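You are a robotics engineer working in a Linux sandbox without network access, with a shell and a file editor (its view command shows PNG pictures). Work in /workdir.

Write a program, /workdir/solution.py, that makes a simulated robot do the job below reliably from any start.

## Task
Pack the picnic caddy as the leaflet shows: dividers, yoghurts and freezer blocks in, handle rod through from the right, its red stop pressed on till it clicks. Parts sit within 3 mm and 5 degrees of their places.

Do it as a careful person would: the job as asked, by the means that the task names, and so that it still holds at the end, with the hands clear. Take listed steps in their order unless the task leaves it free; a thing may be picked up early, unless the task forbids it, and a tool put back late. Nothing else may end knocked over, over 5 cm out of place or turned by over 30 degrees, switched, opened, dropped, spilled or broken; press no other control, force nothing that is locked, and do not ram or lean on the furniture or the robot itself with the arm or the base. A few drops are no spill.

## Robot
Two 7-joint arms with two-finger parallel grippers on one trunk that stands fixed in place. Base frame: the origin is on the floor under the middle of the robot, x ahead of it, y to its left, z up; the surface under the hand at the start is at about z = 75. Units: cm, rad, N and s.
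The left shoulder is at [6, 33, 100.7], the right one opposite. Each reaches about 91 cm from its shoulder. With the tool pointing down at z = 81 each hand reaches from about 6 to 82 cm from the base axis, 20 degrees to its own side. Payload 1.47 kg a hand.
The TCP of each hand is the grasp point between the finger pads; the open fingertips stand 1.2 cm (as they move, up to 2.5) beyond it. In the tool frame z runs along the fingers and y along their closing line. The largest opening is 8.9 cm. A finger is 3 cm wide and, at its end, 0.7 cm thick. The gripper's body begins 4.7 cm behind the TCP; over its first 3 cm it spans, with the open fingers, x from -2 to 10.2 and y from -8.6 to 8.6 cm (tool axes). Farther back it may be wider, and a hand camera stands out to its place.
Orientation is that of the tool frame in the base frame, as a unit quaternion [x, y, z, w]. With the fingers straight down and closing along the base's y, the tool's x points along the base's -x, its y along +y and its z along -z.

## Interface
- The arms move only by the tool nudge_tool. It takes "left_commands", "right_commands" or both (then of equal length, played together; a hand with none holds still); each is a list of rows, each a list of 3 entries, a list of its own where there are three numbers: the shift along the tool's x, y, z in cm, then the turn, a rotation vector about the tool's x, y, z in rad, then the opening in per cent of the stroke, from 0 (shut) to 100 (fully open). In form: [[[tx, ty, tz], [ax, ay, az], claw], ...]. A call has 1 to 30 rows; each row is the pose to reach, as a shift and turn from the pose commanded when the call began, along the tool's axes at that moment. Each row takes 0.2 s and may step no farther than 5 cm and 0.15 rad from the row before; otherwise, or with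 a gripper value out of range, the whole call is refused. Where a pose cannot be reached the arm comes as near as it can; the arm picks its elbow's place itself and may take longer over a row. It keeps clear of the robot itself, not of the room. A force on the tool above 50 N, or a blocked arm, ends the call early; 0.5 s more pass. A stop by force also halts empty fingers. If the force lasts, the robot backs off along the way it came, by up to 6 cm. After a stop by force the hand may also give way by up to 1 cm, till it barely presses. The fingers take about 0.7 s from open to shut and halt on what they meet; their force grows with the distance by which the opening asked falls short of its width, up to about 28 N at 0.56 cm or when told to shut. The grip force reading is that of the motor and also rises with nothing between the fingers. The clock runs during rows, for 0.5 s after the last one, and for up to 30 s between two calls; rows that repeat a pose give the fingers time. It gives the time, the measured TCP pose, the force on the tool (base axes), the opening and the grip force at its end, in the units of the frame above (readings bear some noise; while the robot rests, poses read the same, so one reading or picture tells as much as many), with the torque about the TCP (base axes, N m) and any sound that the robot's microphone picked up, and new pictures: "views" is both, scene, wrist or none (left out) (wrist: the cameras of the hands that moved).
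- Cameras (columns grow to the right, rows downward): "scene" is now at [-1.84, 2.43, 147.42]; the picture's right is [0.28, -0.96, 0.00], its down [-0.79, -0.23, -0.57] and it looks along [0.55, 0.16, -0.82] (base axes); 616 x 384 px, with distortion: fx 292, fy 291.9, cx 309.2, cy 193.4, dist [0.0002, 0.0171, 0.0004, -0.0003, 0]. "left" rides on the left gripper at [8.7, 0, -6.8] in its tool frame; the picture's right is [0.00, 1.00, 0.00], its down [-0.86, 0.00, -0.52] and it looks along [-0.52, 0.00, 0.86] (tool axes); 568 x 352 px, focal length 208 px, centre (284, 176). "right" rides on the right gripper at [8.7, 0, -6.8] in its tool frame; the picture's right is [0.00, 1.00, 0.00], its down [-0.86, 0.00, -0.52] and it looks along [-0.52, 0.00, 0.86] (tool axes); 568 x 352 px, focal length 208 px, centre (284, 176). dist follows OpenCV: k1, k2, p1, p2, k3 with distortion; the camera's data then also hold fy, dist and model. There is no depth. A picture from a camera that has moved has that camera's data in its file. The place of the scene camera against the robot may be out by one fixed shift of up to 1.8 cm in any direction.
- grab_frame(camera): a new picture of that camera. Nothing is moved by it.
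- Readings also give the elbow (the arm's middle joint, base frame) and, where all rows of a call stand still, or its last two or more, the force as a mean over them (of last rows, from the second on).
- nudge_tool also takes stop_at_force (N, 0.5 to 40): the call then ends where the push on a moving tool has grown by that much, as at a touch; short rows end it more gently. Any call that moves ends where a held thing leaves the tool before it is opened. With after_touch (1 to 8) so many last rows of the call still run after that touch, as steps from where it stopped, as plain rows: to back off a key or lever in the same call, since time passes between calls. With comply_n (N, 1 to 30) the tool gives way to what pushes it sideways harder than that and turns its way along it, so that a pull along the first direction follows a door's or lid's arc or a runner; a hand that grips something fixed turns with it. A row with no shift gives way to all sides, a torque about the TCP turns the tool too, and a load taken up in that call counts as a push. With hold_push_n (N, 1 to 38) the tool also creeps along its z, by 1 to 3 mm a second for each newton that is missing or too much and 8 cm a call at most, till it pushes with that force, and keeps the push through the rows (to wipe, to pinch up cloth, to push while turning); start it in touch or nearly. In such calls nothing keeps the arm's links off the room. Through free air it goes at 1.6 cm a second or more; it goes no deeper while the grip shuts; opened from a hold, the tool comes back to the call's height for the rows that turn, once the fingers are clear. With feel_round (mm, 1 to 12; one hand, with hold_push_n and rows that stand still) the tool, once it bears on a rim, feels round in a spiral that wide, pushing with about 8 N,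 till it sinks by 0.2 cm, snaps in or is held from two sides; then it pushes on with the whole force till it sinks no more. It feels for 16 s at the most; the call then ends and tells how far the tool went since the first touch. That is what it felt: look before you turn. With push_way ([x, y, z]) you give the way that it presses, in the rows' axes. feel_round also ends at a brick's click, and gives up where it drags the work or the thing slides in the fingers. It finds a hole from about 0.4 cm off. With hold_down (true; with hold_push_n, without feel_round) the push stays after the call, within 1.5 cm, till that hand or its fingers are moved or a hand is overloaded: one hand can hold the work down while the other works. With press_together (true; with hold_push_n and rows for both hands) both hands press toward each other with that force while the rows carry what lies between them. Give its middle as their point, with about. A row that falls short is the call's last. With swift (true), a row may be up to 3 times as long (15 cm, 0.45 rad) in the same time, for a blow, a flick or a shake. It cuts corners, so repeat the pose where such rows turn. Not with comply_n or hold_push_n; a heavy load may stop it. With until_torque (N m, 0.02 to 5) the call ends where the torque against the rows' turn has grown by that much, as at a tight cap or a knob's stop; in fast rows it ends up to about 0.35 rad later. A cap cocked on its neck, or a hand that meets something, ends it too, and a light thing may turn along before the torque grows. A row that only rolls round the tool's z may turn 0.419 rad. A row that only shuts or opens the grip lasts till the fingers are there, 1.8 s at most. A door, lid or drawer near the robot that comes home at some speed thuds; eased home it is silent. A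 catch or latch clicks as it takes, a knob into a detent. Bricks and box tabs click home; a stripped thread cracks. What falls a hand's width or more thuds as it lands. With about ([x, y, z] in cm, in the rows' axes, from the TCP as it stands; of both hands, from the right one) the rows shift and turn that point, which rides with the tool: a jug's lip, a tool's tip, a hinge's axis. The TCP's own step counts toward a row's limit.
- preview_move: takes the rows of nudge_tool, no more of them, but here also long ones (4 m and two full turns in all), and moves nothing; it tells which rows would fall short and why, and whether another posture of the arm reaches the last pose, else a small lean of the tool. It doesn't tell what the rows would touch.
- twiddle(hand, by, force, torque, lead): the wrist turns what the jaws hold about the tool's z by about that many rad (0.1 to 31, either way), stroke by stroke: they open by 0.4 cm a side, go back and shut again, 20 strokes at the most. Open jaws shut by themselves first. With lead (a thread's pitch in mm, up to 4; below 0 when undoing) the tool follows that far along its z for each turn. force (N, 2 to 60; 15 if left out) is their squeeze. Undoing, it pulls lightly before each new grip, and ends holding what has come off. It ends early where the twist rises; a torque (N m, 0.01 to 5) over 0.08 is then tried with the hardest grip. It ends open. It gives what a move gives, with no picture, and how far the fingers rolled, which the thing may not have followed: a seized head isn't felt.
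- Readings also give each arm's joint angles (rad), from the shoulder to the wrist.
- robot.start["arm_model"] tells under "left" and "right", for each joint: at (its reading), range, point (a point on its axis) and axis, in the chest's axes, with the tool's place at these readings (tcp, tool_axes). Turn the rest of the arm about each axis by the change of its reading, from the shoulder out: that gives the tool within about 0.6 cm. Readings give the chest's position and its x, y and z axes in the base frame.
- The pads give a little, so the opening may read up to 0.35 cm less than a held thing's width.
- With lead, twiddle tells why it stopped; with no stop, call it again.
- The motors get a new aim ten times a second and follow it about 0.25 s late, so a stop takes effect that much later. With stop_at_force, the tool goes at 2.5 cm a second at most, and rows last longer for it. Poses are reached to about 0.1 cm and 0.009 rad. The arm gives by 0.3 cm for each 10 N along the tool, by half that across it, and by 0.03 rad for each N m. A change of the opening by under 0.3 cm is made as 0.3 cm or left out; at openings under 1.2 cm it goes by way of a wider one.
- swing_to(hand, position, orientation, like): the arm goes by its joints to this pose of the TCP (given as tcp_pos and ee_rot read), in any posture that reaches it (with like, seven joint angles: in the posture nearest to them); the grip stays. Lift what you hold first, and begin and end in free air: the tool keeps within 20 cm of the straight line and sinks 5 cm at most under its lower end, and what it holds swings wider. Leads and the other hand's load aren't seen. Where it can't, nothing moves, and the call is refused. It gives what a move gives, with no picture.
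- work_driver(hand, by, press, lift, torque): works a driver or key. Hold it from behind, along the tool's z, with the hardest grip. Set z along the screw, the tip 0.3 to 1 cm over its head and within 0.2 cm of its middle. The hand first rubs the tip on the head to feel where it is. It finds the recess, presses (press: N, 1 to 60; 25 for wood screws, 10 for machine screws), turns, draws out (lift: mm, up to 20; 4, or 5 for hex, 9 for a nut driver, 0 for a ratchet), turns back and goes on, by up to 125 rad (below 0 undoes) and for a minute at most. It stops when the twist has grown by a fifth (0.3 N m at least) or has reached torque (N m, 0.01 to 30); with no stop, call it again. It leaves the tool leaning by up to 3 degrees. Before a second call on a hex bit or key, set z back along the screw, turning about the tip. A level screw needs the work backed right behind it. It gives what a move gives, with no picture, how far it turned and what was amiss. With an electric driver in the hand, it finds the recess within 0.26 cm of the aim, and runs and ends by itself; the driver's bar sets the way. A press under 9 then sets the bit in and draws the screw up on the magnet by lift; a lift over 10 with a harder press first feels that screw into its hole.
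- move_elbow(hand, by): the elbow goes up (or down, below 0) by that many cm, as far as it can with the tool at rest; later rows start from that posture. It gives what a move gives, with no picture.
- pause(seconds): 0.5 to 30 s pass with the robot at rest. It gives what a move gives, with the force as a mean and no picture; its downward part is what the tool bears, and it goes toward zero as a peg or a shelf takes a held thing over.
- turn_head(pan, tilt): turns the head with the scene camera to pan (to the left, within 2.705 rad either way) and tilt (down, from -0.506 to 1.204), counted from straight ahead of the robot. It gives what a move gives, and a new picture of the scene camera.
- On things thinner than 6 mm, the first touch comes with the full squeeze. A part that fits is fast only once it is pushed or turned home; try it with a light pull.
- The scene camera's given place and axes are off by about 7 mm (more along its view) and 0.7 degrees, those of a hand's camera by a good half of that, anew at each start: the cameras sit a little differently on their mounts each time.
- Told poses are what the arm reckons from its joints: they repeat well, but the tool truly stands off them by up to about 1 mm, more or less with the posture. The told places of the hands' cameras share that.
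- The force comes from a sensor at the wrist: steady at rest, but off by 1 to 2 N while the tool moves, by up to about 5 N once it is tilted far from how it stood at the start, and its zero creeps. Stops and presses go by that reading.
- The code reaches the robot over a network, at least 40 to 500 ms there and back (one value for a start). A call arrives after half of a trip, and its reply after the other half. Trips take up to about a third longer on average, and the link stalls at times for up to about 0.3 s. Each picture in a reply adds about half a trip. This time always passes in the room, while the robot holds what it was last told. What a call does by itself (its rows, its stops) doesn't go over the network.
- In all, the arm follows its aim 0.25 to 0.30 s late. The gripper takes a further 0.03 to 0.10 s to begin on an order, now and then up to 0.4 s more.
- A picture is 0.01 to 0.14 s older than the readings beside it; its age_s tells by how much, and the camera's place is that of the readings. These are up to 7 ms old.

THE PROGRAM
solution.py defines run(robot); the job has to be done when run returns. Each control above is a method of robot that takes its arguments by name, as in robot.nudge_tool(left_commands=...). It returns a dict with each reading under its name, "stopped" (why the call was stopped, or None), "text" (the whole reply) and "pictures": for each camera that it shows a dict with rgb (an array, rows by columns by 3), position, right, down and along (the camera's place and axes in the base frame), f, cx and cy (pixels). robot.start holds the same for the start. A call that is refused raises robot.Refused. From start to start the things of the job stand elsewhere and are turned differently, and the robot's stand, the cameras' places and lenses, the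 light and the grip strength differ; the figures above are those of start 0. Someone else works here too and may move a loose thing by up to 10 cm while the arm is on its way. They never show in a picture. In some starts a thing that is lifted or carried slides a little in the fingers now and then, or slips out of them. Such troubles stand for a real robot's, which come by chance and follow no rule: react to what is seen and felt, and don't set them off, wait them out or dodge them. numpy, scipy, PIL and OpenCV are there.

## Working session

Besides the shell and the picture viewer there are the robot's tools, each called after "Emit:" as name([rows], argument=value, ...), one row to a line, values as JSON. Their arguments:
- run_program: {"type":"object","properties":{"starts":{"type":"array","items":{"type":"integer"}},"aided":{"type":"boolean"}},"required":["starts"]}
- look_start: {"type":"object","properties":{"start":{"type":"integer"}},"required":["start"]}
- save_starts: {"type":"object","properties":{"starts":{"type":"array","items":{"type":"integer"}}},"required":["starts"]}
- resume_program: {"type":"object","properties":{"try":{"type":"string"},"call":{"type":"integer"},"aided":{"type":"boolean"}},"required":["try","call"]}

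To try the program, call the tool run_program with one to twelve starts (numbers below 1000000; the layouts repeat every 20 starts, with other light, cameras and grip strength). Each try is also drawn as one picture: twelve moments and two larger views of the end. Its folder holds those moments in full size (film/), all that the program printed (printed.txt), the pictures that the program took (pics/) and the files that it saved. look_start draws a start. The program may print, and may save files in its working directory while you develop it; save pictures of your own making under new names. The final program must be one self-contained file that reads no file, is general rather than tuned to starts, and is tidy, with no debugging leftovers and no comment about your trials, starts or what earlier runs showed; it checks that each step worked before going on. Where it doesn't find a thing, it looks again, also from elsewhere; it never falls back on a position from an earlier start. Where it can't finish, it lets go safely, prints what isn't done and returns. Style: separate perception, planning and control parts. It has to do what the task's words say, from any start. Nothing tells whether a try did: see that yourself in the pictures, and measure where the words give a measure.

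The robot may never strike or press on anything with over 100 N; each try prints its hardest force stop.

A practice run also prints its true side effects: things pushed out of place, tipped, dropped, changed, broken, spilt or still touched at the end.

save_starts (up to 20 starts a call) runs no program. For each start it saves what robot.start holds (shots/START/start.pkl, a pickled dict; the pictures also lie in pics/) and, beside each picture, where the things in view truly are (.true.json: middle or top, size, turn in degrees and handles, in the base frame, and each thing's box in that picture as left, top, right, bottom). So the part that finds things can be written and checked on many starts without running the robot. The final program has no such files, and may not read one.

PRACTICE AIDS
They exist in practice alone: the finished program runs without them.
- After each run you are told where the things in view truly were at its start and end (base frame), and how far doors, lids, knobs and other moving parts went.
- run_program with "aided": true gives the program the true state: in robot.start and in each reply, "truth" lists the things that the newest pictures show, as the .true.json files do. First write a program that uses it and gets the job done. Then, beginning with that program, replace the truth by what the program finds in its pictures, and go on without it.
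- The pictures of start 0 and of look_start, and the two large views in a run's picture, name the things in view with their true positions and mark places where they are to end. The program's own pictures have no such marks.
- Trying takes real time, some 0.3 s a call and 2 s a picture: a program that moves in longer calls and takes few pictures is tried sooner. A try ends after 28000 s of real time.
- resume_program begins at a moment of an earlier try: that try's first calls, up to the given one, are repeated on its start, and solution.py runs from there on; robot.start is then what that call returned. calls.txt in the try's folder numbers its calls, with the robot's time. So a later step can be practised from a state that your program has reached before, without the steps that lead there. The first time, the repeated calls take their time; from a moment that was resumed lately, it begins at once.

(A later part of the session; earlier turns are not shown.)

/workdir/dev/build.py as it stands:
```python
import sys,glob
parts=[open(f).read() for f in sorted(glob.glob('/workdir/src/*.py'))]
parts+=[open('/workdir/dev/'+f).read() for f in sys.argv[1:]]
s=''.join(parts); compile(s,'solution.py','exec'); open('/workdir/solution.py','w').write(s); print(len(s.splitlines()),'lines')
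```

```bash
cd /workdir && cp old/cand_073.py solution.py; awk '$1>=60' runs/074_start4/notes.txt | grep -v "   ! " | cut -c1-200; echo; awk '$1>=92 && $1<=116' runs/074_start1064/notes.txt | cut -c1-200
```

```text
60 156 PRINT lean right 30
68 175   see l+r | caddy s0.99 d0.05/0.1 err[-0.04 -0.09  0.07] tilt 0 | rod@r s0.99 d0.15/0.3 err[-0.06 -0.08  0.14] tilt 90
71 178   see l+r | caddy s0.98 d0.04/0.0 err[-0.02 -0.12  0.09] tilt 0 | rod@r s0.99 d0.04/0.1 err[-0.06 -0.15  0.15] tilt 90
72 184   feel right 5 False short [ 0.05  0.02 -0.05] [-0.3  0.1  0.3]
74 184   see l+r | caddy s0.98 d0.03/0.1 err[ 0.   -0.11  0.1 ] tilt 0 | rod@r s0.98 d0.04/0.2 err[-0.02 -0.15  0.15] tilt 90
80 207   feel right 9 False short [-0.05 -0.01 -0.01] [-0.1  0.3  0.7]
82 213 UNWIND left [-2.817, -0.344, 1.977, 1.621, 0.325, 1.386, -1.274]
83 217   unwound [-0.428, 0.173, -0.251, 1.625, 0.051, 1.346, -1.08]
87 224   see l+r | rod@r s0.88 d0.15/0.9 err[-0.07 -0.09  0.13] tilt 89
89 229   feel left 7 False short [-0.01 -0.02 -0.1 ] [ 0.   0.1 -0.4]
90 231   grip left rod asked 0 got 1.37 27.7
97 246   see l+r | caddy s0.99 d0.08/0.3 err[-0.04 -0.05  0.08] tilt 0 | rod@l s0.86 d0.06/0.3 err[ 0.03 -0.11  0.07] tilt 89
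100 250   see l+r | caddy s0.98 d0.02/0.1 err[-0.04 -0.05  0.06] tilt 0 | rod@l s0.84 d0.07/0.0 err[ 0.01 -0.12  0.02] tilt 90
103 253   see l+r | caddy s0.97 d0.10/0.5 err[-0.04 -0.08  0.05] tilt 0 | rod@l s0.86 d0.04/0.1 err[-0.01 -0.15  0.05] tilt 90
104 260   feel left 5 False short [ 0.   -0.06 -0.04] [ 0.8 -1.3 -0.5]
104 260   rest rod in caddy [-0.4   0.02 14.05] [1.   0.   0.01] 0.86
108 263   see l+r | caddy s0.90 d0.58/0.1 err[-0.02 -0.    0.02] tilt 0 | rod s0.79 d0.16/0.2 err[-0.01  0.52  0.09] tilt 90
108 263 PRINT thread the rod: it is not all the way in
108 263 RECOVER
112 267   see s+l+r | caddy s0.90 d0.06/0.2 err[ 0.01  0.03 -0.02] tilt 0
112 267   see s+l+r | short divider s0.96 d0.11/0.1 err[0.02 0.05 0.04] tilt 0 | rod s0.91 d0.62/0.0 err[ 0.01 -0.09  0.05] tilt 90 | stop s0.97 d0.08/0.0 err[-0.01  0.03 -0.05] tilt 0
112 267 STEP press the stop on
112 267   plan stop 0.2 left [51.59 49.33 76.25] tool z [ 0.61 -0.35 -0.71] grip [-0.64  0.37  2.4 ] yaw 150 open 4.0 0.2s
117 286   see l | stop s1.00 d0.08/0.0 err[-0.02 -0.04 -0.05] tilt 0
119 290   feel left 7 False short [ 0.04  0.03 -0.06] [ 0.  -0.1  0.3]
120 291   grip left stop asked 0 got 2.28 28.3
127 308   see l+r | caddy s0.98 d0.12/0.2 err[-0.07 -0.05 -0.03] tilt 0 | stop@l s0.82 d0.09/0.1 err[ 0.01  0.06 -0.09] tilt 90
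130 310   see l+r | caddy s0.97 d0.02/0.1 err[-0.08 -0.04 -0.03] tilt 0 | stop@l s0.84 d0.02/0.1 err[-0.05  0.06 -0.06] tilt 90
130 310 PRINT lean right 30
136 334   feel right 2.5 False short [-0.05  0.04 -0.01] [-0.1 -1.   0.3]
136 334 PRINT press the stop on: the right hand does not meet the end of the handle
136 334 RECOVER
141 337   see s+l+r | caddy s0.93 d0.83/0.3 err[-0.06 -0.01 -0.02] tilt 0
141 337   see s+l+r | rod s0.96 d0.02/0.0 err[-0.06 -0.03  0.04] tilt 90
148 358   see l+r | caddy s0.97 d0.08/0.1 err[-0.12 -0.06 -0.01] tilt 0 | stop@l s0.87 d0.06/0.1 err[-0.08  0.03 -0.02] tilt 90
151 361   see l+r | caddy s0.98 d0.01/0.0 err[-0.11 -0.06 -0.01] tilt 0 | stop@l s0.88 d0.06/0.1 err[-0.1   0.01  0.01] tilt 90
151 361 PRINT lean right 30
157 384   feel right 2.5 True short [ 0.13 -0.27  0.03] [ 0.2 -1.   0.5]
159 384   see l+r | caddy s0.99 d0.50/0.3 err[-0.02 -0.07 -0.  ] tilt 0
161 391   feel left 6 True short [0.02 1.11 0.03] [-0.1  1.3 -0.4]
161 391   span 0.23 [-13.01   0.03  14.  ] [-0.1 -0.8  0.5]
161 391   rest stop in caddy [-13.01   0.03  14.  ] [-1. -0.  0.] 0.88
163 395 PRINT lean left 0
167 407   feel left 2.5 True short [0.01 0.58 0.02] [ 0.   1.3 -0.3]
168 409   both 0.15 [ 0.1  3.  -0.1] [-0.3 -2.6  0.3] [64.43 45.07 89.96] [64.01 14.38 89.83] False
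169 410   both 0.15 [0.3 5.3 0. ] [-1.3 -5.8  0.9] [64.43 45.1  89.95] [64.1  14.44 89.86] False
170 412   both 0.15 [ 0.4  7.  -0.2] [-1.4 -7.   1.3] [64.38 45.1  89.97] [64.12 14.46 89.86] False
171 413   both 0.15 [0.4 8.  0.1] [-1.6 -8.3  1.6] [64.39 45.11 89.96] [64.18 14.47 89.86] False
172 414   both 0.15 [ 0.3 10.5 -0.2] [ -1.7 -10.3   2. ] [64.36 45.08 89.98] [64.25 14.47 89.84] False
173 416   both 0.15 [ 0.1 12.1 -0.3] [ -1.7 -11.5   2.1] [64.34 45.07 89.99] [64.35 14.47 89.85] False
174 417   both 0.15 [ 0.4 13.4 -0.3] [ -1.5 -13.1   2.1] [64.35 45.07 89.98] [64.35 14.48 89.85] False
175 418   both 0.15 [ 0.2 14.2 -0.1] [ -1.8 -14.8   2.5] [64.33 45.08 89.99] [64.48 14.5  89.86] False
176 420   both 0.15 [ 1.4 16.  -0.3] [ -1.4 -16.    2.8] [64.29 45.02 90.01] [64.56 14.54 89.83] True
177 423   both -2.55 [ 0.5  0.1 -0.3] [-0.4  0.1  0.3] [64.41 46.28 89.89] [64.04 13.16 89.9 ] True
180 436 PRINT Not done: seat the short divider; seat the short divider; seat the short divider; seat the long divider; seat the freezer block; seat the freezer block; seat the grape yoghurt; seat the 

96 214   see l+r | caddy s0.99 d0.03/0.2 err[-0.    0.05  0.11] tilt 0 | rod@l s0.92 d0.11/0.8 err[ 0.05 -0.06  0.03] tilt 90
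99 217   see l+r | caddy s0.98 d0.06/0.4 err[0.04 0.05 0.11] tilt 0 | rod@l s0.92 d0.04/0.2 err[ 0.04 -0.1   0.09] tilt 90
102 219   see l+r | caddy s0.98 d0.04/0.2 err[0.01 0.04 0.11] tilt 0 | rod@l s0.88 d0.03/0.1 err[ 0.09 -0.12  0.05] tilt 90
105 222   see l+r | caddy s0.98 d0.10/0.4 err[0.   0.02 0.11] tilt 0 | rod@l s0.94 d0.04/0.2 err[ 0.05 -0.12  0.08] tilt 90
107 227   feel left 5 False short [-0.02  0.01  0.06] [ 0.8 -1.2 -0.2]
107 227   rest rod in caddy [-0.47 -0.04 14.11] [ 1. -0.  0.] 0.94
111 230   see l+r | caddy s0.99 d0.61/0.8 err[-0.07  0.01  0.11] tilt 0 | rod s0.86 d0.10/0.0 err[-0.09  0.56  0.23] tilt 90
111 230 PRINT thread the rod: it is not all the way in
111 230 RECOVER
115 233   see s+l+r | caddy s0.97 d0.05/0.1 err[-0.03  0.03  0.08] tilt 0
115 233   see s+l+r | short divider s0.96 d0.06/0.2 err[0.   0.11 0.04] tilt 0 | rod s0.93 d0.62/0.3 err[-0.07 -0.05  0.2 ] tilt 90 | stop s1.00 d0.03/0.0 err[-0.02  0.08 -0.03] tilt 0
115 233 STEP press the stop on
115 233   plan stop 0.24 left [51.58 49.38 76.27] tool z [ 0.61 -0.35 -0.71] grip [-0.64  0.37  2.4 ] yaw 150 open 4.0 0.3s
```

View /workdir/runs/074_start4/film.png

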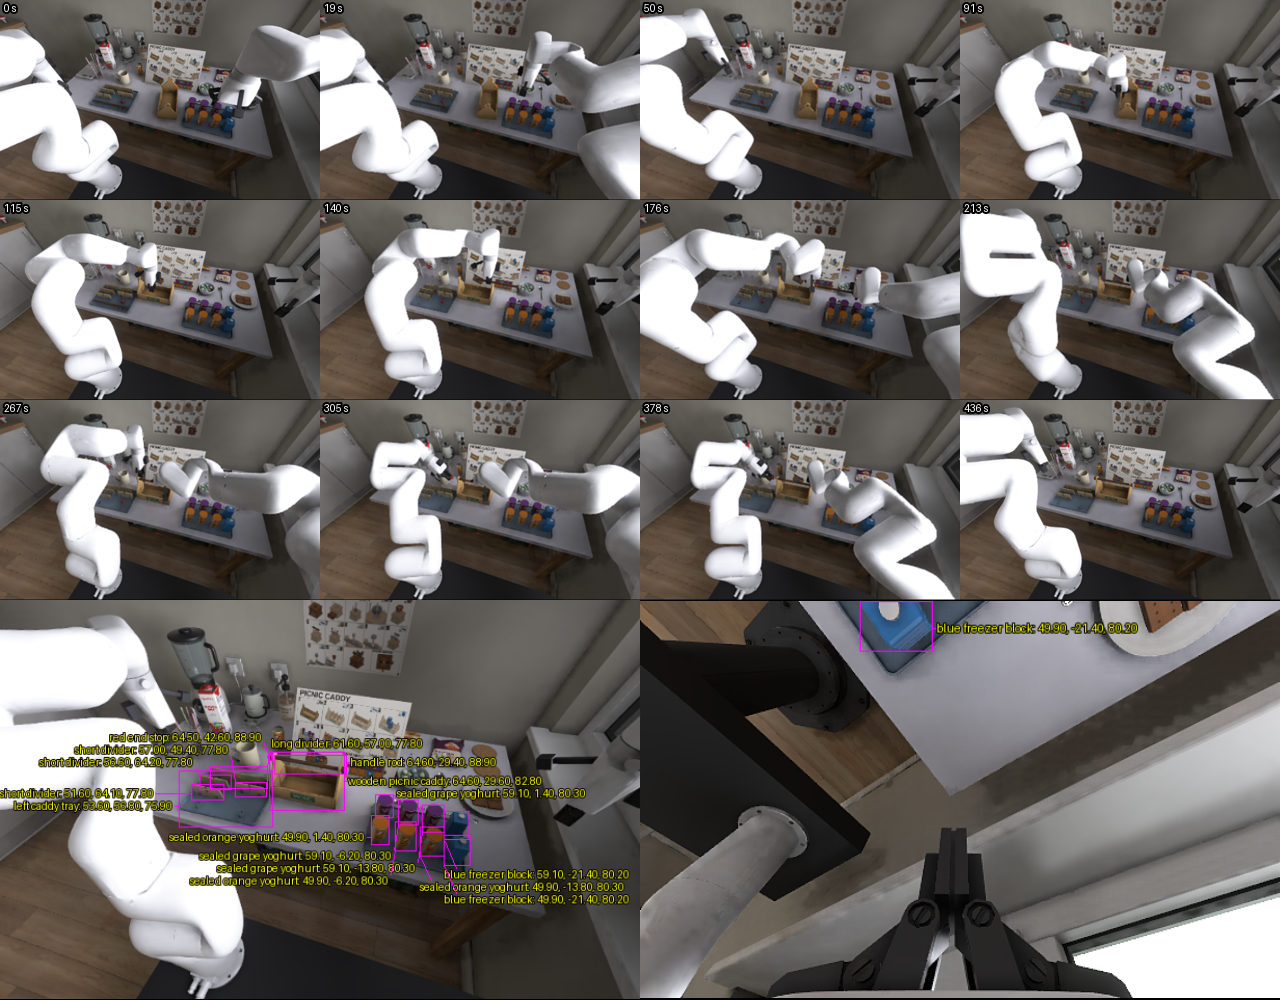

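```bash
cd /workdir && python dev/build.py && cmp solution.py old/cand_073.py && awk 'length>120' solution.py | wc -l; grep -nE "open\(|pickle|truth|import " solution.py; diff old/final_067.py solution.py; cp -r src old/src_073
```

```text
2795 lines
0
11:from collections import namedtuple
12:from functools import lru_cache, partial
13:from itertools import product
15:import cv2
16:import numpy as np
17:from scipy.linalg import block_diag
18:from scipy.ndimage import maximum_filter
19:from scipy.spatial import ConvexHull
20:from scipy.spatial.transform import Rotation
1178:            return [(score, grounded(frame, known)) for score, frame in found if self.in_the_open(frame)][:number]
1202:    def in_the_open(self, frame):
1211:        return self.in_the_open(body.pose) and min(points[:, 2].min() - TABLE_TOP, *gaps) < 0.9
1282a1283
> SLIDE_ROOM = 2.2
1420c1421
<     def __init__(self, obstacles):
---
>     def __init__(self, obstacles, extra=0.0):
1428c1429
<         self.heights = np.maximum(cv2.dilate(heights, disc), self.LEAST) + self.ABOVE
---
>         self.heights = np.maximum(cv2.dilate(heights, disc), self.LEAST) + self.ABOVE + extra
1501a1503
> LEANS = range(0, 60, 10)
1912a1915,1929
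> def by_the_handle(table, hand, distance, lean):
>     """The pose with the side of the fingers on the handle's line, this far from the middle, leaning about that line."""
>     side = -SIDES[hand]
>     upright = pointing((side * (distance + PAD_HALF_WIDTH), 0, 1.0), 90 + 90 * side)
>     return table.caddy.pose @ shift(z=HOLE_HEIGHT) @ turn(X, lean) @ upright
> 
> 
> def plan_lean(table, hand):
>     """How far a hand has to lean toward the robot to come down to its end of the handle."""
>     def reaches(lean):
>         return stretch(hand, moved(by_the_handle(table, hand, ROD_END, lean), 5 * Z)) < LONGEST_STRETCH - 1
> 
>     return next(filter(reaches, LEANS), LEANS[-1])
> 
> 
2121c2138,2139
<         If the arm reaches high enough, it also clears a caddy that has been moved since it was last seen.
---
>         If the arm reaches high enough, it allows for a load that slides down in the fingers, and for a caddy
>         that has been moved since it was last seen.
2125,2126c2143,2144
<         for leeway in ([Body('leeway', table.caddy.pose)], []):
<             skyline = Skyline(table.obstacles() + leeway)
---
>         for extra, leeway in ((SLIDE_ROOM, [Body('leeway', table.caddy.pose)]), (SLIDE_ROOM, []), (0, [])):
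>             skyline = Skyline(table.obstacles() + leeway, extra * bool(table.held_by(hand)))
2130c2148
<                 reached = not leeway or max(stretch(hand, frame) for frame in poses) < LONGEST_STRETCH
---
>                 reached = not extra or max(stretch(hand, frame) for frame in poses) < LONGEST_STRETCH
2673c2691,2694
<         rod.origin = table.trays[1].pose @ shift(z=TRAY_FLOOR + 1.0) @ turn(Y, 90)
---
>         # The rod is round, so its spin can be chosen such that the hand leans as it needs to.
>         spin = turn(Z, -plan_lean(table, 'right'))
>         rod.pose = spun(rod.pose, Z) @ spin
>         rod.origin = table.trays[1].pose @ shift(z=TRAY_FLOOR + 1.0) @ turn(Y, 90) @ spin
2730,2732c2751
<         pilot, side = self.pilot, -SIDES[hand]
<         spot = side * (distance + PAD_HALF_WIDTH), 0, HOLE_HEIGHT + 1.0
<         touch = self.table.caddy.pose @ pointing(spot, 90 + 90 * side)
---
>         pilot, touch = self.pilot, by_the_handle(self.table, hand, distance, plan_lean(self.table, hand))
```

Emit:
run_program(starts=[1072,1073,1074,1075,1076,1077,1078,1079,1080,1082,1084,1087], aided=false)

```text
start 1072: the program ran to its end; ended at 1056 s after 489 calls; force stops 0; side effects: none; picture: runs/075_start1072/film.png
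truly, at the start (base frame, cm): wooden picnic caddy middle [55.0, 8.4, 82.8], turned -103.0 degrees; short divider middle [46.9, 46.0, 77.8], turned -90.0 degrees; short divider middle [46.9, 31.2, 77.8], turned -90.0 degrees; short divider middle [41.9, 46.0, 77.8], turned -90.0 degrees; long divider middle [51.7, 38.6, 77.8], turned -90.0 degrees; handle rod middle [36.5, 38.6, 77.0], turned -74.0 degrees; sealed grape yoghurt middle [47.3, -13.8, 80.3], turned -88.0 degrees; sealed grape yoghurt middle [47.6, -21.4, 80.3], turned -88.0 degrees; sealed grape yoghurt middle [47.8, -29.0, 80.3], turned -88.0 degrees; blue freezer block middle [48.1, -36.6, 80.2], turned -88.0 degrees; sealed orange yoghurt middle [38.1, -14.1, 80.3], turned -88.0 degrees; sealed orange yoghurt middle [38.4, -21.7, 80.3], turned -88.0 degrees; sealed orange yoghurt middle [38.6, -29.3, 80.3], turned -88.0 degrees; blue freezer block middle [38.9, -36.9, 80.2], turned -88.0 degrees; red end stop middle [41.5, 31.2, 76.3], turned -90.0 degrees; right caddy tray middle [43.1, -25.3, 75.6], turned -88.0 degrees
truly, at the end (base frame, cm): wooden picnic caddy middle [48.2, 8.6, 82.8], turned -91.0 degrees; short divider middle [48.2, 8.7, 78.1], turned -1.0 degrees; short divider middle [48.2, 3.0, 78.1], turned 179.0 degrees; short divider middle [48.3, 14.3, 78.1], turned -1.0 degrees; long divider middle [48.2, 8.7, 78.1], turned 89.0 degrees; handle rod middle [48.2, 8.5, 88.9], turned -1.0 degrees; sealed grape yoghurt middle [51.2, 17.2, 80.6], turned -92.0 degrees; sealed grape yoghurt middle [51.1, 5.9, 80.6], turned -91.0 degrees; sealed grape yoghurt middle [51.0, 0.2, 80.6], turned -91.0 degrees; blue freezer block middle [45.4, 5.9, 80.5], turned -91.0 degrees; sealed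 orange yoghurt middle [45.6, 17.2, 80.6], turned -91.0 degrees; sealed orange yoghurt middle [45.5, 11.6, 80.6], turned -92.0 degrees; sealed orange yoghurt middle [45.3, 0.1, 80.6], turned -92.0 degrees; blue freezer block middle [51.2, 11.5, 80.5], turned -93.0 degrees; red end stop middle [48.4, 21.7, 88.9], turned -1.0 degrees; left caddy tray middle [43.7, 38.6, 75.9], turned -90.0 degrees
The caddy is packed.

start 1073: the program ran to its end; ended at 1092 s after 533 calls; force stops 0; side effects: none; picture: runs/075_start1073/film.png
truly, at the start (base frame, cm): wooden picnic caddy middle [53.0, 5.0, 82.8], turned -96.0 degrees; short divider middle [46.9, 43.5, 77.8], turned -91.0 degrees; short divider middle [46.6, 28.7, 77.8], turned -91.0 degrees; short divider middle [41.9, 43.6, 77.8], turned -91.0 degrees; long divider middle [51.6, 36.0, 77.8], turned -91.0 degrees; handle rod middle [36.4, 36.3, 77.0], turned -75.0 degrees; sealed grape yoghurt middle [48.4, -14.1, 80.3], turned -92.0 degrees; sealed grape yoghurt middle [48.1, -21.6, 80.3], turned -92.0 degrees; sealed grape yoghurt middle [47.9, -29.2, 80.3], turned -92.0 degrees; blue freezer block middle [47.6, -36.8, 80.2], turned -92.0 degrees; sealed orange yoghurt middle [39.2, -13.7, 80.3], turned -92.0 degrees; sealed orange yoghurt middle [38.9, -21.3, 80.3], turned -92.0 degrees; sealed orange yoghurt middle [38.7, -28.9, 80.3], turned -92.0 degrees; blue freezer block middle [38.4, -36.5, 80.2], turned -92.0 degrees; red end stop middle [41.2, 28.8, 76.3], turned -91.0 degrees; right caddy tray middle [43.4, -25.3, 75.6], turned -92.0 degrees
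truly, at the end (base frame, cm): wooden picnic caddy middle [47.5, 7.2, 82.8], turned -90.0 degrees; short divider middle [47.5, 7.2, 78.1], turned 0.0 degrees; short divider middle [47.5, 1.5, 78.1], turned -180.0 degrees; short divider middle [47.5, 12.9, 78.1], turned 0.0 degrees; long divider middle [47.5, 7.2, 78.1], turned -90.0 degrees; handle rod middle [47.5, 7.0, 88.9], turned -12.0 degrees; sealed grape yoghurt middle [50.3, 15.7, 80.6], turned -90.0 degrees; sealed grape yoghurt middle [50.3, 4.4, 80.6], turned -90.0 degrees; sealed grape yoghurt middle [50.4, -1.3, 80.6], turned -94.0 degrees; blue freezer block middle [44.7, 4.3, 80.5], turned -90.0 degrees; sealed orange yoghurt middle [44.7, 15.5, 80.6], turned -93.0 degrees; sealed orange yoghurt middle [44.7, 10.0, 80.6], turned -90.0 degrees; sealed orange yoghurt middle [44.8, -1.3, 80.6], turned -89.0 degrees; blue freezer block middle [50.3, 9.9, 80.5], turned -89.0 degrees; red end stop middle [47.5, 20.2, 88.9], turned 0.0 degrees; left caddy tray middle [43.6, 36.2, 75.9], turned -91.0 degrees
turn the label to the front: the caddy is not where it was
turn the label to the front: the caddy is not where it was
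The caddy is packed.

start 1074: the program ran to its end; ended at 1015 s after 494 calls; force stops 0; side effects: none; picture: runs/075_start1074/film.png
truly, at the start (base frame, cm): wooden picnic caddy middle [39.8, 7.1, 82.8], turned -90.0 degrees; short divider middle [35.8, 44.9, 77.8], turned -87.0 degrees; short divider middle [36.4, 30.1, 77.8], turned -87.0 degrees; short divider middle [30.8, 44.7, 77.8], turned -87.0 degrees; long divider middle [40.9, 37.7, 77.8], turned -87.0 degrees; handle rod middle [25.7, 37.1, 77.0], turned -72.0 degrees; sealed grape yoghurt middle [38.2, -12.7, 80.3], turned -92.0 degrees; sealed grape yoghurt middle [38.0, -20.3, 80.3], turned -92.0 degrees; sealed grape yoghurt middle [37.7, -27.9, 80.3], turned -92.0 degrees; blue freezer block middle [37.5, -35.5, 80.2], turned -92.0 degrees; sealed orange yoghurt middle [29.0, -12.4, 80.3], turned -92.0 degrees; sealed orange yoghurt middle [28.8, -20.0, 80.3], turned -92.0 degrees; sealed orange yoghurt middle [28.5, -27.6, 80.3], turned -92.0 degrees; blue freezer block middle [28.3, -35.2, 80.2], turned -92.0 degrees; red end stop middle [31.0, 29.9, 76.3], turned -87.0 degrees; caddy leaflet middle [65.5, 5.5, 88.3], turned -90.0 degrees
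truly, at the end (base frame, cm): wooden picnic caddy middle [39.8, 7.2, 82.8], turned -90.0 degrees; short divider middle [39.8, 12.9, 78.1], turned 0.0 degrees; short divider middle [39.9, 7.2, 78.1], turned -180.0 degrees; short divider middle [39.9, 1.5, 78.1], turned 0.0 degrees; long divider middle [39.9, 7.2, 78.1], turned -90.0 degrees; handle rod middle [39.8, 7.0, 88.9], turned 1.0 degrees; sealed grape yoghurt middle [42.6, 15.6, 80.6], turned -87.0 degrees; sealed grape yoghurt middle [42.8, 4.3, 80.6], turned -89.0 degrees; sealed grape yoghurt middle [42.7, -1.5, 80.6], turned -95.0 degrees; blue freezer block middle [42.7, 10.0, 80.5], turned -90.0 degrees; sealed orange yoghurt middle [37.1, 15.8, 80.6], turned -97.0 degrees; sealed orange yoghurt middle [37.1, 10.0, 80.6], turned -90.0 degrees; sealed orange yoghurt middle [37.1, -1.3, 80.6], turned -89.0 degrees; blue freezer block middle [37.0, 4.4, 80.5], turned -89.0 degrees; red end stop middle [39.8, 20.2, 88.9], turned 0.0 degrees; mug middle [52.0, 44.5, 79.7], turned 110.0 degrees
put in the short divider: the short divider is not where it was
The caddy is packed.

start 1075: the program ran to its end; ended at 1000 s after 493 calls; force stops 0; side effects: none; picture: runs/075_start1075/film.png
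truly, at the start (base frame, cm): wooden picnic caddy middle [59.4, 10.6, 82.8], turned -92.0 degrees; short divider middle [56.9, 50.7, 77.8], turned -88.0 degrees; short divider middle [57.3, 35.9, 77.8], turned -88.0 degrees; short divider middle [51.9, 50.6, 77.8], turned -88.0 degrees; long divider middle [61.9, 43.5, 77.8], turned -88.0 degrees; handle rod middle [46.7, 43.0, 77.0], turned -72.0 degrees; sealed grape yoghurt middle [59.1, -8.6, 80.3], turned -90.0 degrees; sealed grape yoghurt middle [59.1, -16.2, 80.3], turned -90.0 degrees; sealed grape yoghurt middle [59.1, -23.8, 80.3], turned -90.0 degrees; blue freezer block middle [59.1, -31.4, 80.2], turned -90.0 degrees; sealed orange yoghurt middle [49.9, -8.6, 80.3], turned -90.0 degrees; sealed orange yoghurt middle [49.9, -16.2, 80.3], turned -90.0 degrees; sealed orange yoghurt middle [49.9, -23.8, 80.3], turned -90.0 degrees; blue freezer block middle [49.9, -31.4, 80.2], turned -90.0 degrees; red end stop middle [52.0, 35.8, 76.3], turned -88.0 degrees; right caddy tray middle [54.5, -20.0, 75.6], turned -90.0 degrees
truly, at the end (base frame, cm): wooden picnic caddy middle [59.4, 11.2, 82.8], turned -92.0 degrees; short divider middle [59.4, 11.2, 78.1], turned -2.0 degrees; short divider middle [59.6, 16.8, 78.1], turned -2.0 degrees; short divider middle [59.3, 5.5, 78.1], turned -2.0 degrees; long divider middle [59.5, 11.1, 78.1], turned -92.0 degrees; handle rod middle [59.4, 11.0, 88.9], turned 175.0 degrees; sealed grape yoghurt middle [62.6, 19.6, 80.6], turned -93.0 degrees; sealed grape yoghurt middle [62.2, 8.3, 80.6], turned -92.0 degrees; sealed grape yoghurt middle [62.0, 2.7, 80.6], turned -92.0 degrees; blue freezer block middle [56.5, 8.5, 80.5], turned -91.0 degrees; sealed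 orange yoghurt middle [57.0, 19.8, 80.6], turned -92.0 degrees; sealed orange yoghurt middle [56.7, 14.0, 80.6], turned -92.0 degrees; sealed orange yoghurt middle [56.3, 2.8, 80.6], turned -93.0 degrees; blue freezer block middle [62.5, 14.0, 80.5], turned -94.0 degrees; red end stop middle [59.9, 24.2, 88.9], turned -2.0 degrees; left caddy tray middle [53.9, 43.2, 75.9], turned -88.0 degrees
The caddy is packed.

start 1076: the program ran to its end; ended at 1136 s after 531 calls; force stops 0; side effects: none; picture: runs/075_start1076/film.png
truly, at the start (base frame, cm): wooden picnic caddy middle [40.9, 15.4, 82.8], turned 95.0 degrees; short divider middle [35.7, 54.3, 77.8], turned -89.0 degrees; short divider middle [35.9, 39.5, 77.8], turned -89.0 degrees; short divider middle [30.7, 54.2, 77.8], turned -89.0 degrees; long divider middle [40.6, 46.9, 77.8], turned -89.0 degrees; handle rod middle [25.4, 46.7, 77.0], turned -73.0 degrees; sealed grape yoghurt middle [37.5, -4.6, 80.3], turned -89.0 degrees; sealed grape yoghurt middle [37.6, -12.2, 80.3], turned -89.0 degrees; sealed grape yoghurt middle [37.8, -19.8, 80.3], turned -89.0 degrees; blue freezer block middle [38.0, -27.4, 80.2], turned -89.0 degrees; sealed orange yoghurt middle [28.3, -4.8, 80.3], turned -89.0 degrees; sealed orange yoghurt middle [28.4, -12.4, 80.3], turned -89.0 degrees; sealed orange yoghurt middle [28.6, -20.0, 80.3], turned -89.0 degrees; blue freezer block middle [28.8, -27.6, 80.2], turned -89.0 degrees; red end stop middle [30.5, 39.4, 76.3], turned -89.0 degrees; right caddy tray middle [33.1, -16.1, 75.6], turned -89.0 degrees
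truly, at the end (base frame, cm): wooden picnic caddy middle [39.5, 15.7, 82.8], turned -90.0 degrees; short divider middle [39.5, 21.4, 78.1], turned 0.0 degrees; short divider middle [39.5, 10.0, 78.1], turned 0.0 degrees; short divider middle [39.5, 15.7, 78.1], turned -180.0 degrees; long divider middle [39.5, 15.7, 78.1], turned -90.0 degrees; handle rod middle [39.5, 15.5, 88.9], turned 0.0 degrees; sealed grape yoghurt middle [42.3, 24.3, 80.6], turned -89.0 degrees; sealed grape yoghurt middle [42.3, 13.0, 80.6], turned -87.0 degrees; sealed grape yoghurt middle [42.4, 7.2, 80.6], turned -91.0 degrees; blue freezer block middle [42.5, 18.6, 80.5], turned -91.0 degrees; sealed orange yoghurt middle [36.6, 24.2, 80.6], turned -91.0 degrees; sealed orange yoghurt middle [36.7, 18.6, 80.6], turned -89.0 degrees; sealed orange yoghurt middle [36.8, 7.2, 80.6], turned -89.0 degrees; blue freezer block middle [36.7, 13.0, 80.5], turned -89.0 degrees; red end stop middle [39.4, 28.7, 88.9], turned 0.0 degrees; mug middle [52.0, 54.5, 79.7], turned 110.0 degrees
turn the label to the front: the caddy is not where it was
The caddy is packed.

start 1077: the program ran to its end; ended at 1116 s after 490 calls; force stops 0; side effects: none; picture: runs/075_start1077/film.png
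truly, at the start (base frame, cm): wooden picnic caddy middle [48.2, 6.0, 82.8], turned -76.0 degrees; short divider middle [40.4, 44.5, 77.8], turned -89.0 degrees; short divider middle [40.7, 29.7, 77.8], turned -89.0 degrees; short divider middle [35.4, 44.4, 77.8], turned -89.0 degrees; long divider middle [45.4, 37.2, 77.8], turned -89.0 degrees; handle rod middle [30.2, 36.9, 77.0], turned -73.0 degrees; sealed grape yoghurt middle [43.8, -13.2, 80.3], turned -90.0 degrees; sealed grape yoghurt middle [43.8, -20.8, 80.3], turned -90.0 degrees; sealed grape yoghurt middle [43.8, -28.4, 80.3], turned -90.0 degrees; blue freezer block middle [43.8, -36.0, 80.2], turned -90.0 degrees; sealed orange yoghurt middle [34.6, -13.1, 80.3], turned -90.0 degrees; sealed orange yoghurt middle [34.6, -20.7, 80.3], turned -90.0 degrees; sealed orange yoghurt middle [34.6, -28.3, 80.3], turned -90.0 degrees; blue freezer block middle [34.6, -35.9, 80.2], turned -90.0 degrees; red end stop middle [35.3, 29.6, 76.3], turned -89.0 degrees; bar spoon middle [52.5, -31.0, 75.4], turned 88.0 degrees
truly, at the end (base frame, cm): wooden picnic caddy middle [43.3, 5.1, 82.8], turned -88.0 degrees; short divider middle [43.3, 5.1, 78.1], turned 2.0 degrees; short divider middle [43.2, 10.7, 78.1], turned 2.0 degrees; short divider middle [43.5, -0.6, 78.1], turned 2.0 degrees; long divider middle [43.3, 5.1, 78.1], turned -88.0 degrees; handle rod middle [43.3, 4.9, 88.9], turned -178.0 degrees; sealed grape yoghurt middle [46.1, 13.7, 80.6], turned -88.0 degrees; sealed grape yoghurt middle [46.2, 2.4, 80.6], turned -89.0 degrees; sealed grape yoghurt middle [46.5, -3.4, 80.6], turned -89.0 degrees; blue freezer block middle [46.1, 8.0, 80.5], turned -88.0 degrees; sealed orange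 yoghurt middle [40.4, 13.4, 80.6], turned -89.0 degrees; sealed orange yoghurt middle [40.5, 7.9, 80.6], turned -89.0 degrees; sealed orange yoghurt middle [40.7, -3.5, 80.6], turned -89.0 degrees; blue freezer block middle [40.6, 2.2, 80.5], turned -87.0 degrees; red end stop middle [42.9, 18.1, 88.9], turned 2.0 degrees; left caddy tray middle [37.4, 37.0, 75.9], turned -89.0 degrees
put in the short divider: the caddy is not where it was
The caddy is packed.

start 1078: the program ran to its end; ended at 1075 s after 457 calls; force stops 0; side effects: none; picture: runs/075_start1078/film.png
truly, at the start (base frame, cm): wooden picnic caddy middle [55.8, 15.1, 82.8], turned -70.0 degrees; short divider middle [52.2, 55.6, 77.8], turned -93.0 degrees; short divider middle [51.6, 40.8, 77.8], turned -93.0 degrees; short divider middle [47.2, 55.9, 77.8], turned -93.0 degrees; long divider middle [56.7, 48.0, 77.8], turned -93.0 degrees; handle rod middle [41.5, 48.7, 77.0], turned -77.0 degrees; sealed grape yoghurt middle [52.7, -4.1, 80.3], turned -91.0 degrees; sealed grape yoghurt middle [52.6, -11.7, 80.3], turned -91.0 degrees; sealed grape yoghurt middle [52.5, -19.3, 80.3], turned -91.0 degrees; blue freezer block middle [52.5, -26.9, 80.2], turned -91.0 degrees; sealed orange yoghurt middle [43.5, -4.0, 80.3], turned -91.0 degrees; sealed orange yoghurt middle [43.4, -11.6, 80.3], turned -91.0 degrees; sealed orange yoghurt middle [43.3, -19.2, 80.3], turned -91.0 degrees; blue freezer block middle [43.3, -26.8, 80.2], turned -91.0 degrees; red end stop middle [46.2, 41.1, 76.3], turned -93.0 degrees; right caddy tray middle [48.0, -15.4, 75.6], turned -91.0 degrees
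truly, at the end (base frame, cm): wooden picnic caddy middle [53.3, 15.2, 82.8], turned -90.0 degrees; short divider middle [53.3, 15.2, 78.1], turned -1.0 degrees; short divider middle [53.4, 20.9, 78.1], turned 0.0 degrees; short divider middle [53.3, 9.5, 78.1], turned -1.0 degrees; long divider middle [53.3, 15.2, 78.1], turned 90.0 degrees; handle rod middle [53.3, 15.0, 88.9], turned -179.0 degrees; sealed grape yoghurt middle [56.3, 23.6, 80.6], turned -92.0 degrees; sealed grape yoghurt middle [56.1, 12.2, 80.6], turned -91.0 degrees; sealed grape yoghurt middle [56.1, 6.6, 80.6], turned -91.0 degrees; blue freezer block middle [50.5, 12.5, 80.5], turned -90.0 degrees; sealed orange yoghurt middle [50.6, 23.7, 80.6], turned -91.0 degrees; sealed orange yoghurt middle [50.5, 18.1, 80.6], turned -91.0 degrees; sealed orange yoghurt middle [50.4, 6.6, 80.6], turned -90.0 degrees; blue freezer block middle [56.2, 18.0, 80.5], turned -91.0 degrees; red end stop middle [53.4, 28.2, 88.9], turned 0.0 degrees; left caddy tray middle [48.7, 48.4, 75.9], turned -93.0 degrees
The caddy is packed.

start 1079: the program ran to its end; ended at 1143 s after 500 calls; force stops 0; side effects: none; picture: runs/075_start1079/film.png
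truly, at the start (base frame, cm): wooden picnic caddy middle [49.5, 5.1, 82.8], turned -72.0 degrees; short divider middle [45.7, 46.0, 77.8], turned -87.0 degrees; short divider middle [46.5, 31.2, 77.8], turned -87.0 degrees; short divider middle [40.7, 45.7, 77.8], turned -87.0 degrees; long divider middle [50.9, 38.8, 77.8], turned -87.0 degrees; handle rod middle [35.7, 38.1, 77.0], turned -71.0 degrees; sealed grape yoghurt middle [47.3, -17.0, 80.3], turned -91.0 degrees; sealed grape yoghurt middle [47.2, -24.6, 80.3], turned -91.0 degrees; sealed grape yoghurt middle [47.0, -32.2, 80.3], turned -91.0 degrees; blue freezer block middle [46.9, -39.8, 80.2], turned -91.0 degrees; sealed orange yoghurt middle [38.1, -16.9, 80.3], turned -91.0 degrees; sealed orange yoghurt middle [38.0, -24.5, 80.3], turned -91.0 degrees; sealed orange yoghurt middle [37.9, -32.1, 80.3], turned -91.0 degrees; blue freezer block middle [37.7, -39.7, 80.2], turned -91.0 degrees; red end stop middle [41.1, 30.9, 76.3], turned -87.0 degrees; right caddy tray middle [42.5, -28.3, 75.6], turned -91.0 degrees
truly, at the end (base frame, cm): wooden picnic caddy middle [47.7, 5.3, 82.8], turned -90.0 degrees; short divider middle [47.7, -0.4, 78.1], turned 0.0 degrees; short divider middle [47.7, 11.0, 78.1], turned 0.0 degrees; short divider middle [47.7, 5.3, 78.1], turned 0.0 degrees; long divider middle [47.7, 5.3, 78.1], turned -90.0 degrees; handle rod middle [47.7, 5.1, 88.9], turned 0.0 degrees; sealed grape yoghurt middle [50.6, 13.7, 80.6], turned -89.0 degrees; sealed grape yoghurt middle [50.6, 2.4, 80.6], turned -90.0 degrees; sealed grape yoghurt middle [50.6, -3.3, 80.6], turned -92.0 degrees; blue freezer block middle [50.6, 8.2, 80.5], turned -92.0 degrees; sealed orange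 yoghurt middle [44.9, 13.9, 80.6], turned -89.0 degrees; sealed orange yoghurt middle [44.9, 8.1, 80.6], turned -91.0 degrees; sealed orange yoghurt middle [44.9, -3.1, 80.6], turned -90.0 degrees; blue freezer block middle [44.9, 2.6, 80.5], turned -88.0 degrees; red end stop middle [47.7, 18.3, 88.9], turned 0.0 degrees; left caddy tray middle [42.9, 38.4, 75.9], turned -87.0 degrees
The caddy is packed.

start 1080: the program ran to its end; ended at 954 s after 461 calls; force stops 0; side effects: none; picture: runs/075_start1080/film.png
truly, at the start (base frame, cm): wooden picnic caddy middle [45.5, 18.0, 82.8], turned 130.0 degrees; short divider middle [42.7, 58.4, 77.8], turned -90.0 degrees; short divider middle [42.7, 43.6, 77.8], turned -90.0 degrees; short divider middle [37.7, 58.4, 77.8], turned -90.0 degrees; long divider middle [47.5, 51.0, 77.8], turned -90.0 degrees; handle rod middle [32.3, 51.0, 77.0], turned -74.0 degrees; sealed grape yoghurt middle [43.0, -1.2, 80.3], turned -89.0 degrees; sealed grape yoghurt middle [43.2, -8.8, 80.3], turned -89.0 degrees; sealed grape yoghurt middle [43.4, -16.4, 80.3], turned -89.0 degrees; blue freezer block middle [43.5, -24.0, 80.2], turned -89.0 degrees; sealed orange yoghurt middle [33.8, -1.4, 80.3], turned -89.0 degrees; sealed orange yoghurt middle [34.0, -9.0, 80.3], turned -89.0 degrees; sealed orange yoghurt middle [34.2, -16.6, 80.3], turned -89.0 degrees; blue freezer block middle [34.3, -24.2, 80.2], turned -89.0 degrees; red end stop middle [37.3, 43.6, 76.3], turned -90.0 degrees; left caddy tray middle [39.5, 51.0, 75.9], turned -90.0 degrees
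truly, at the end (base frame, cm): wooden picnic caddy middle [44.0, 18.5, 82.8], turned -91.0 degrees; short divider middle [44.0, 18.5, 78.1], turned -1.0 degrees; short divider middle [44.2, 24.2, 78.1], turned -1.0 degrees; short divider middle [43.9, 12.8, 78.1], turned 179.0 degrees; long divider middle [44.1, 18.5, 78.1], turned 89.0 degrees; handle rod middle [44.0, 18.4, 88.9], turned -1.0 degrees; sealed grape yoghurt middle [46.9, 15.7, 80.6], turned -92.0 degrees; sealed grape yoghurt middle [47.2, 27.1, 80.6], turned -89.0 degrees; sealed grape yoghurt middle [46.8, 10.1, 80.6], turned -91.0 degrees; blue freezer block middle [41.2, 15.8, 80.5], turned -89.0 degrees; sealed orange yoghurt middle [41.3, 21.4, 80.6], turned -91.0 degrees; sealed orange yoghurt middle [41.3, 27.1, 80.6], turned -91.0 degrees; sealed orange yoghurt middle [41.0, 10.2, 80.6], turned -91.0 degrees; blue freezer block middle [47.0, 21.3, 80.5], turned -91.0 degrees; red end stop middle [44.3, 31.6, 88.9], turned -1.0 degrees; left caddy tray middle [39.6, 51.0, 75.9], turned -90.0 degrees
The caddy is packed.

start 1082: the program ran to its end; ended at 985 s after 462 calls; force stops 0; side effects: none; picture: runs/075_start1082/film.png
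truly, at the start (base frame, cm): wooden picnic caddy middle [60.6, 10.0, 82.8], turned -88.0 degrees; short divider middle [56.7, 48.9, 77.8], turned -93.0 degrees; short divider middle [56.0, 34.1, 77.8], turned -93.0 degrees; short divider middle [51.7, 49.1, 77.8], turned -93.0 degrees; long divider middle [61.1, 41.3, 77.8], turned -93.0 degrees; handle rod middle [45.9, 42.0, 77.0], turned -77.0 degrees; sealed grape yoghurt middle [57.7, -10.9, 80.3], turned -87.0 degrees; sealed grape yoghurt middle [58.1, -18.5, 80.3], turned -87.0 degrees; sealed grape yoghurt middle [58.4, -26.1, 80.3], turned -87.0 degrees; blue freezer block middle [58.8, -33.7, 80.2], turned -87.0 degrees; sealed orange yoghurt middle [48.5, -11.4, 80.3], turned -87.0 degrees; sealed orange yoghurt middle [48.9, -19.0, 80.3], turned -87.0 degrees; sealed orange yoghurt middle [49.2, -26.6, 80.3], turned -87.0 degrees; blue freezer block middle [49.6, -34.2, 80.2], turned -87.0 degrees; red end stop middle [50.6, 34.3, 76.3], turned -93.0 degrees; left caddy tray middle [53.1, 41.6, 75.9], turned -93.0 degrees
truly, at the end (base frame, cm): wooden picnic caddy middle [60.4, 9.9, 82.8], turned -89.0 degrees; short divider middle [60.4, 9.9, 78.1], turned 1.0 degrees; short divider middle [60.3, 15.6, 78.1], turned 1.0 degrees; short divider middle [60.6, 4.2, 78.1], turned 1.0 degrees; long divider middle [60.4, 10.0, 78.1], turned -89.0 degrees; handle rod middle [60.4, 9.8, 88.9], turned 1.0 degrees; sealed grape yoghurt middle [63.1, 18.6, 80.6], turned -89.0 degrees; sealed grape yoghurt middle [63.2, 7.1, 80.6], turned -89.0 degrees; sealed grape yoghurt middle [63.6, 1.4, 80.6], turned -89.0 degrees; blue freezer block middle [63.1, 12.8, 80.5], turned -89.0 degrees; sealed orange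 yoghurt middle [57.5, 18.4, 80.6], turned -89.0 degrees; sealed orange yoghurt middle [57.5, 12.7, 80.6], turned -88.0 degrees; sealed orange yoghurt middle [57.8, 1.3, 80.6], turned -88.0 degrees; blue freezer block middle [57.7, 7.1, 80.5], turned -89.0 degrees; red end stop middle [60.1, 23.0, 88.9], turned 1.0 degrees; left caddy tray middle [53.1, 41.6, 75.9], turned -93.0 degrees
put in the short divider: the short divider is not where it was
The caddy is packed.

start 1084: the program ran to its end; ended at 990 s after 479 calls; force stops 0; side effects: none; picture: runs/075_start1084/film.png
truly, at the start (base frame, cm): wooden picnic caddy middle [58.8, 16.9, 82.8], turned -170.0 degrees; short divider middle [56.6, 64.2, 77.8], turned -89.0 degrees; short divider middle [57.0, 49.4, 77.8], turned -89.0 degrees; short divider middle [51.6, 64.1, 77.8], turned -89.0 degrees; long divider middle [61.6, 57.0, 77.8], turned -89.0 degrees; handle rod middle [46.4, 56.6, 77.0], turned -73.0 degrees; sealed grape yoghurt middle [59.1, 1.4, 80.3], turned -90.0 degrees; sealed grape yoghurt middle [59.1, -6.2, 80.3], turned -90.0 degrees; sealed grape yoghurt middle [59.1, -13.8, 80.3], turned -90.0 degrees; blue freezer block middle [59.1, -21.4, 80.2], turned -90.0 degrees; sealed orange yoghurt middle [49.9, 1.4, 80.3], turned -90.0 degrees; sealed orange yoghurt middle [49.9, -6.2, 80.3], turned -90.0 degrees; sealed orange yoghurt middle [49.9, -13.8, 80.3], turned -90.0 degrees; blue freezer block middle [49.9, -21.4, 80.2], turned -90.0 degrees; red end stop middle [51.6, 49.3, 76.3], turned -89.0 degrees; right caddy tray middle [54.5, -10.0, 75.6], turned -90.0 degrees
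truly, at the end (base frame, cm): wooden picnic caddy middle [58.8, 19.6, 82.8], turned -89.0 degrees; short divider middle [58.8, 19.6, 78.1], turned 1.0 degrees; short divider middle [58.7, 25.3, 78.1], turned 1.0 degrees; short divider middle [58.9, 13.9, 78.1], turned 1.0 degrees; long divider middle [58.9, 19.6, 78.1], turned -89.0 degrees; handle rod middle [58.8, 19.4, 88.9], turned 1.0 degrees; sealed grape yoghurt middle [61.6, 28.1, 80.6], turned -89.0 degrees; sealed grape yoghurt middle [61.8, 16.8, 80.6], turned -89.0 degrees; sealed grape yoghurt middle [61.9, 11.2, 80.6], turned -90.0 degrees; blue freezer block middle [56.0, 16.9, 80.5], turned -89.0 degrees; sealed orange yoghurt middle [56.0, 22.4, 80.6], turned -90.0 degrees; sealed orange yoghurt middle [55.9, 28.0, 80.6], turned -89.0 degrees; sealed orange yoghurt middle [56.1, 11.0, 80.6], turned -89.0 degrees; blue freezer block middle [61.8, 22.6, 80.5], turned -91.0 degrees; red end stop middle [58.6, 32.6, 88.9], turned 1.0 degrees; left caddy tray middle [53.6, 56.8, 75.9], turned -88.0 degrees
The caddy is packed.

start 1087: the program ran to its end; ended at 1088 s after 498 calls; force stops 0; side effects: none; picture: runs/075_start1087/film.png
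truly, at the start (base frame, cm): wooden picnic caddy middle [59.6, 10.9, 82.8], turned -95.0 degrees; short divider middle [52.3, 48.3, 77.8], turned -89.0 degrees; short divider middle [52.6, 33.5, 77.8], turned -89.0 degrees; short divider middle [47.3, 48.2, 77.8], turned -89.0 degrees; long divider middle [57.2, 41.0, 77.8], turned -89.0 degrees; handle rod middle [42.0, 40.7, 77.0], turned -73.0 degrees; sealed grape yoghurt middle [53.5, -8.3, 80.3], turned -90.0 degrees; sealed grape yoghurt middle [53.5, -15.9, 80.3], turned -90.0 degrees; sealed grape yoghurt middle [53.5, -23.5, 80.3], turned -90.0 degrees; blue freezer block middle [53.5, -31.1, 80.2], turned -90.0 degrees; sealed orange yoghurt middle [44.3, -8.3, 80.3], turned -90.0 degrees; sealed orange yoghurt middle [44.3, -15.9, 80.3], turned -90.0 degrees; sealed orange yoghurt middle [44.3, -23.5, 80.3], turned -90.0 degrees; blue freezer block middle [44.3, -31.1, 80.2], turned -90.0 degrees; red end stop middle [47.2, 33.4, 76.3], turned -89.0 degrees; left caddy tray middle [49.2, 40.8, 75.9], turned -89.0 degrees
truly, at the end (base frame, cm): wooden picnic caddy middle [59.8, 11.3, 82.8], turned -95.0 degrees; short divider middle [59.8, 11.3, 78.1], turned -5.0 degrees; short divider middle [60.3, 16.9, 78.1], turned -5.0 degrees; short divider middle [59.2, 5.6, 78.1], turned -5.0 degrees; long divider middle [59.8, 11.2, 78.1], turned 85.0 degrees; handle rod middle [59.8, 11.1, 88.9], turned -5.0 degrees; sealed grape yoghurt middle [63.3, 19.4, 80.6], turned -96.0 degrees; sealed grape yoghurt middle [62.3, 8.2, 80.6], turned -93.0 degrees; sealed grape yoghurt middle [61.8, 2.6, 80.6], turned -96.0 degrees; blue freezer block middle [56.7, 8.8, 80.5], turned -96.0 degrees; sealed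 orange yoghurt middle [57.8, 19.9, 80.6], turned -103.0 degrees; sealed orange yoghurt middle [57.3, 14.4, 80.6], turned -179.0 degrees; sealed orange yoghurt middle [56.2, 3.1, 80.6], turned -97.0 degrees; blue freezer block middle [62.9, 13.9, 80.5], turned -93.0 degrees; red end stop middle [61.0, 24.3, 88.9], turned -5.0 degrees; left caddy tray middle [49.3, 40.8, 75.9], turned -89.0 degrees
press the stop on: the stop is not where it was
The caddy is packed.
```

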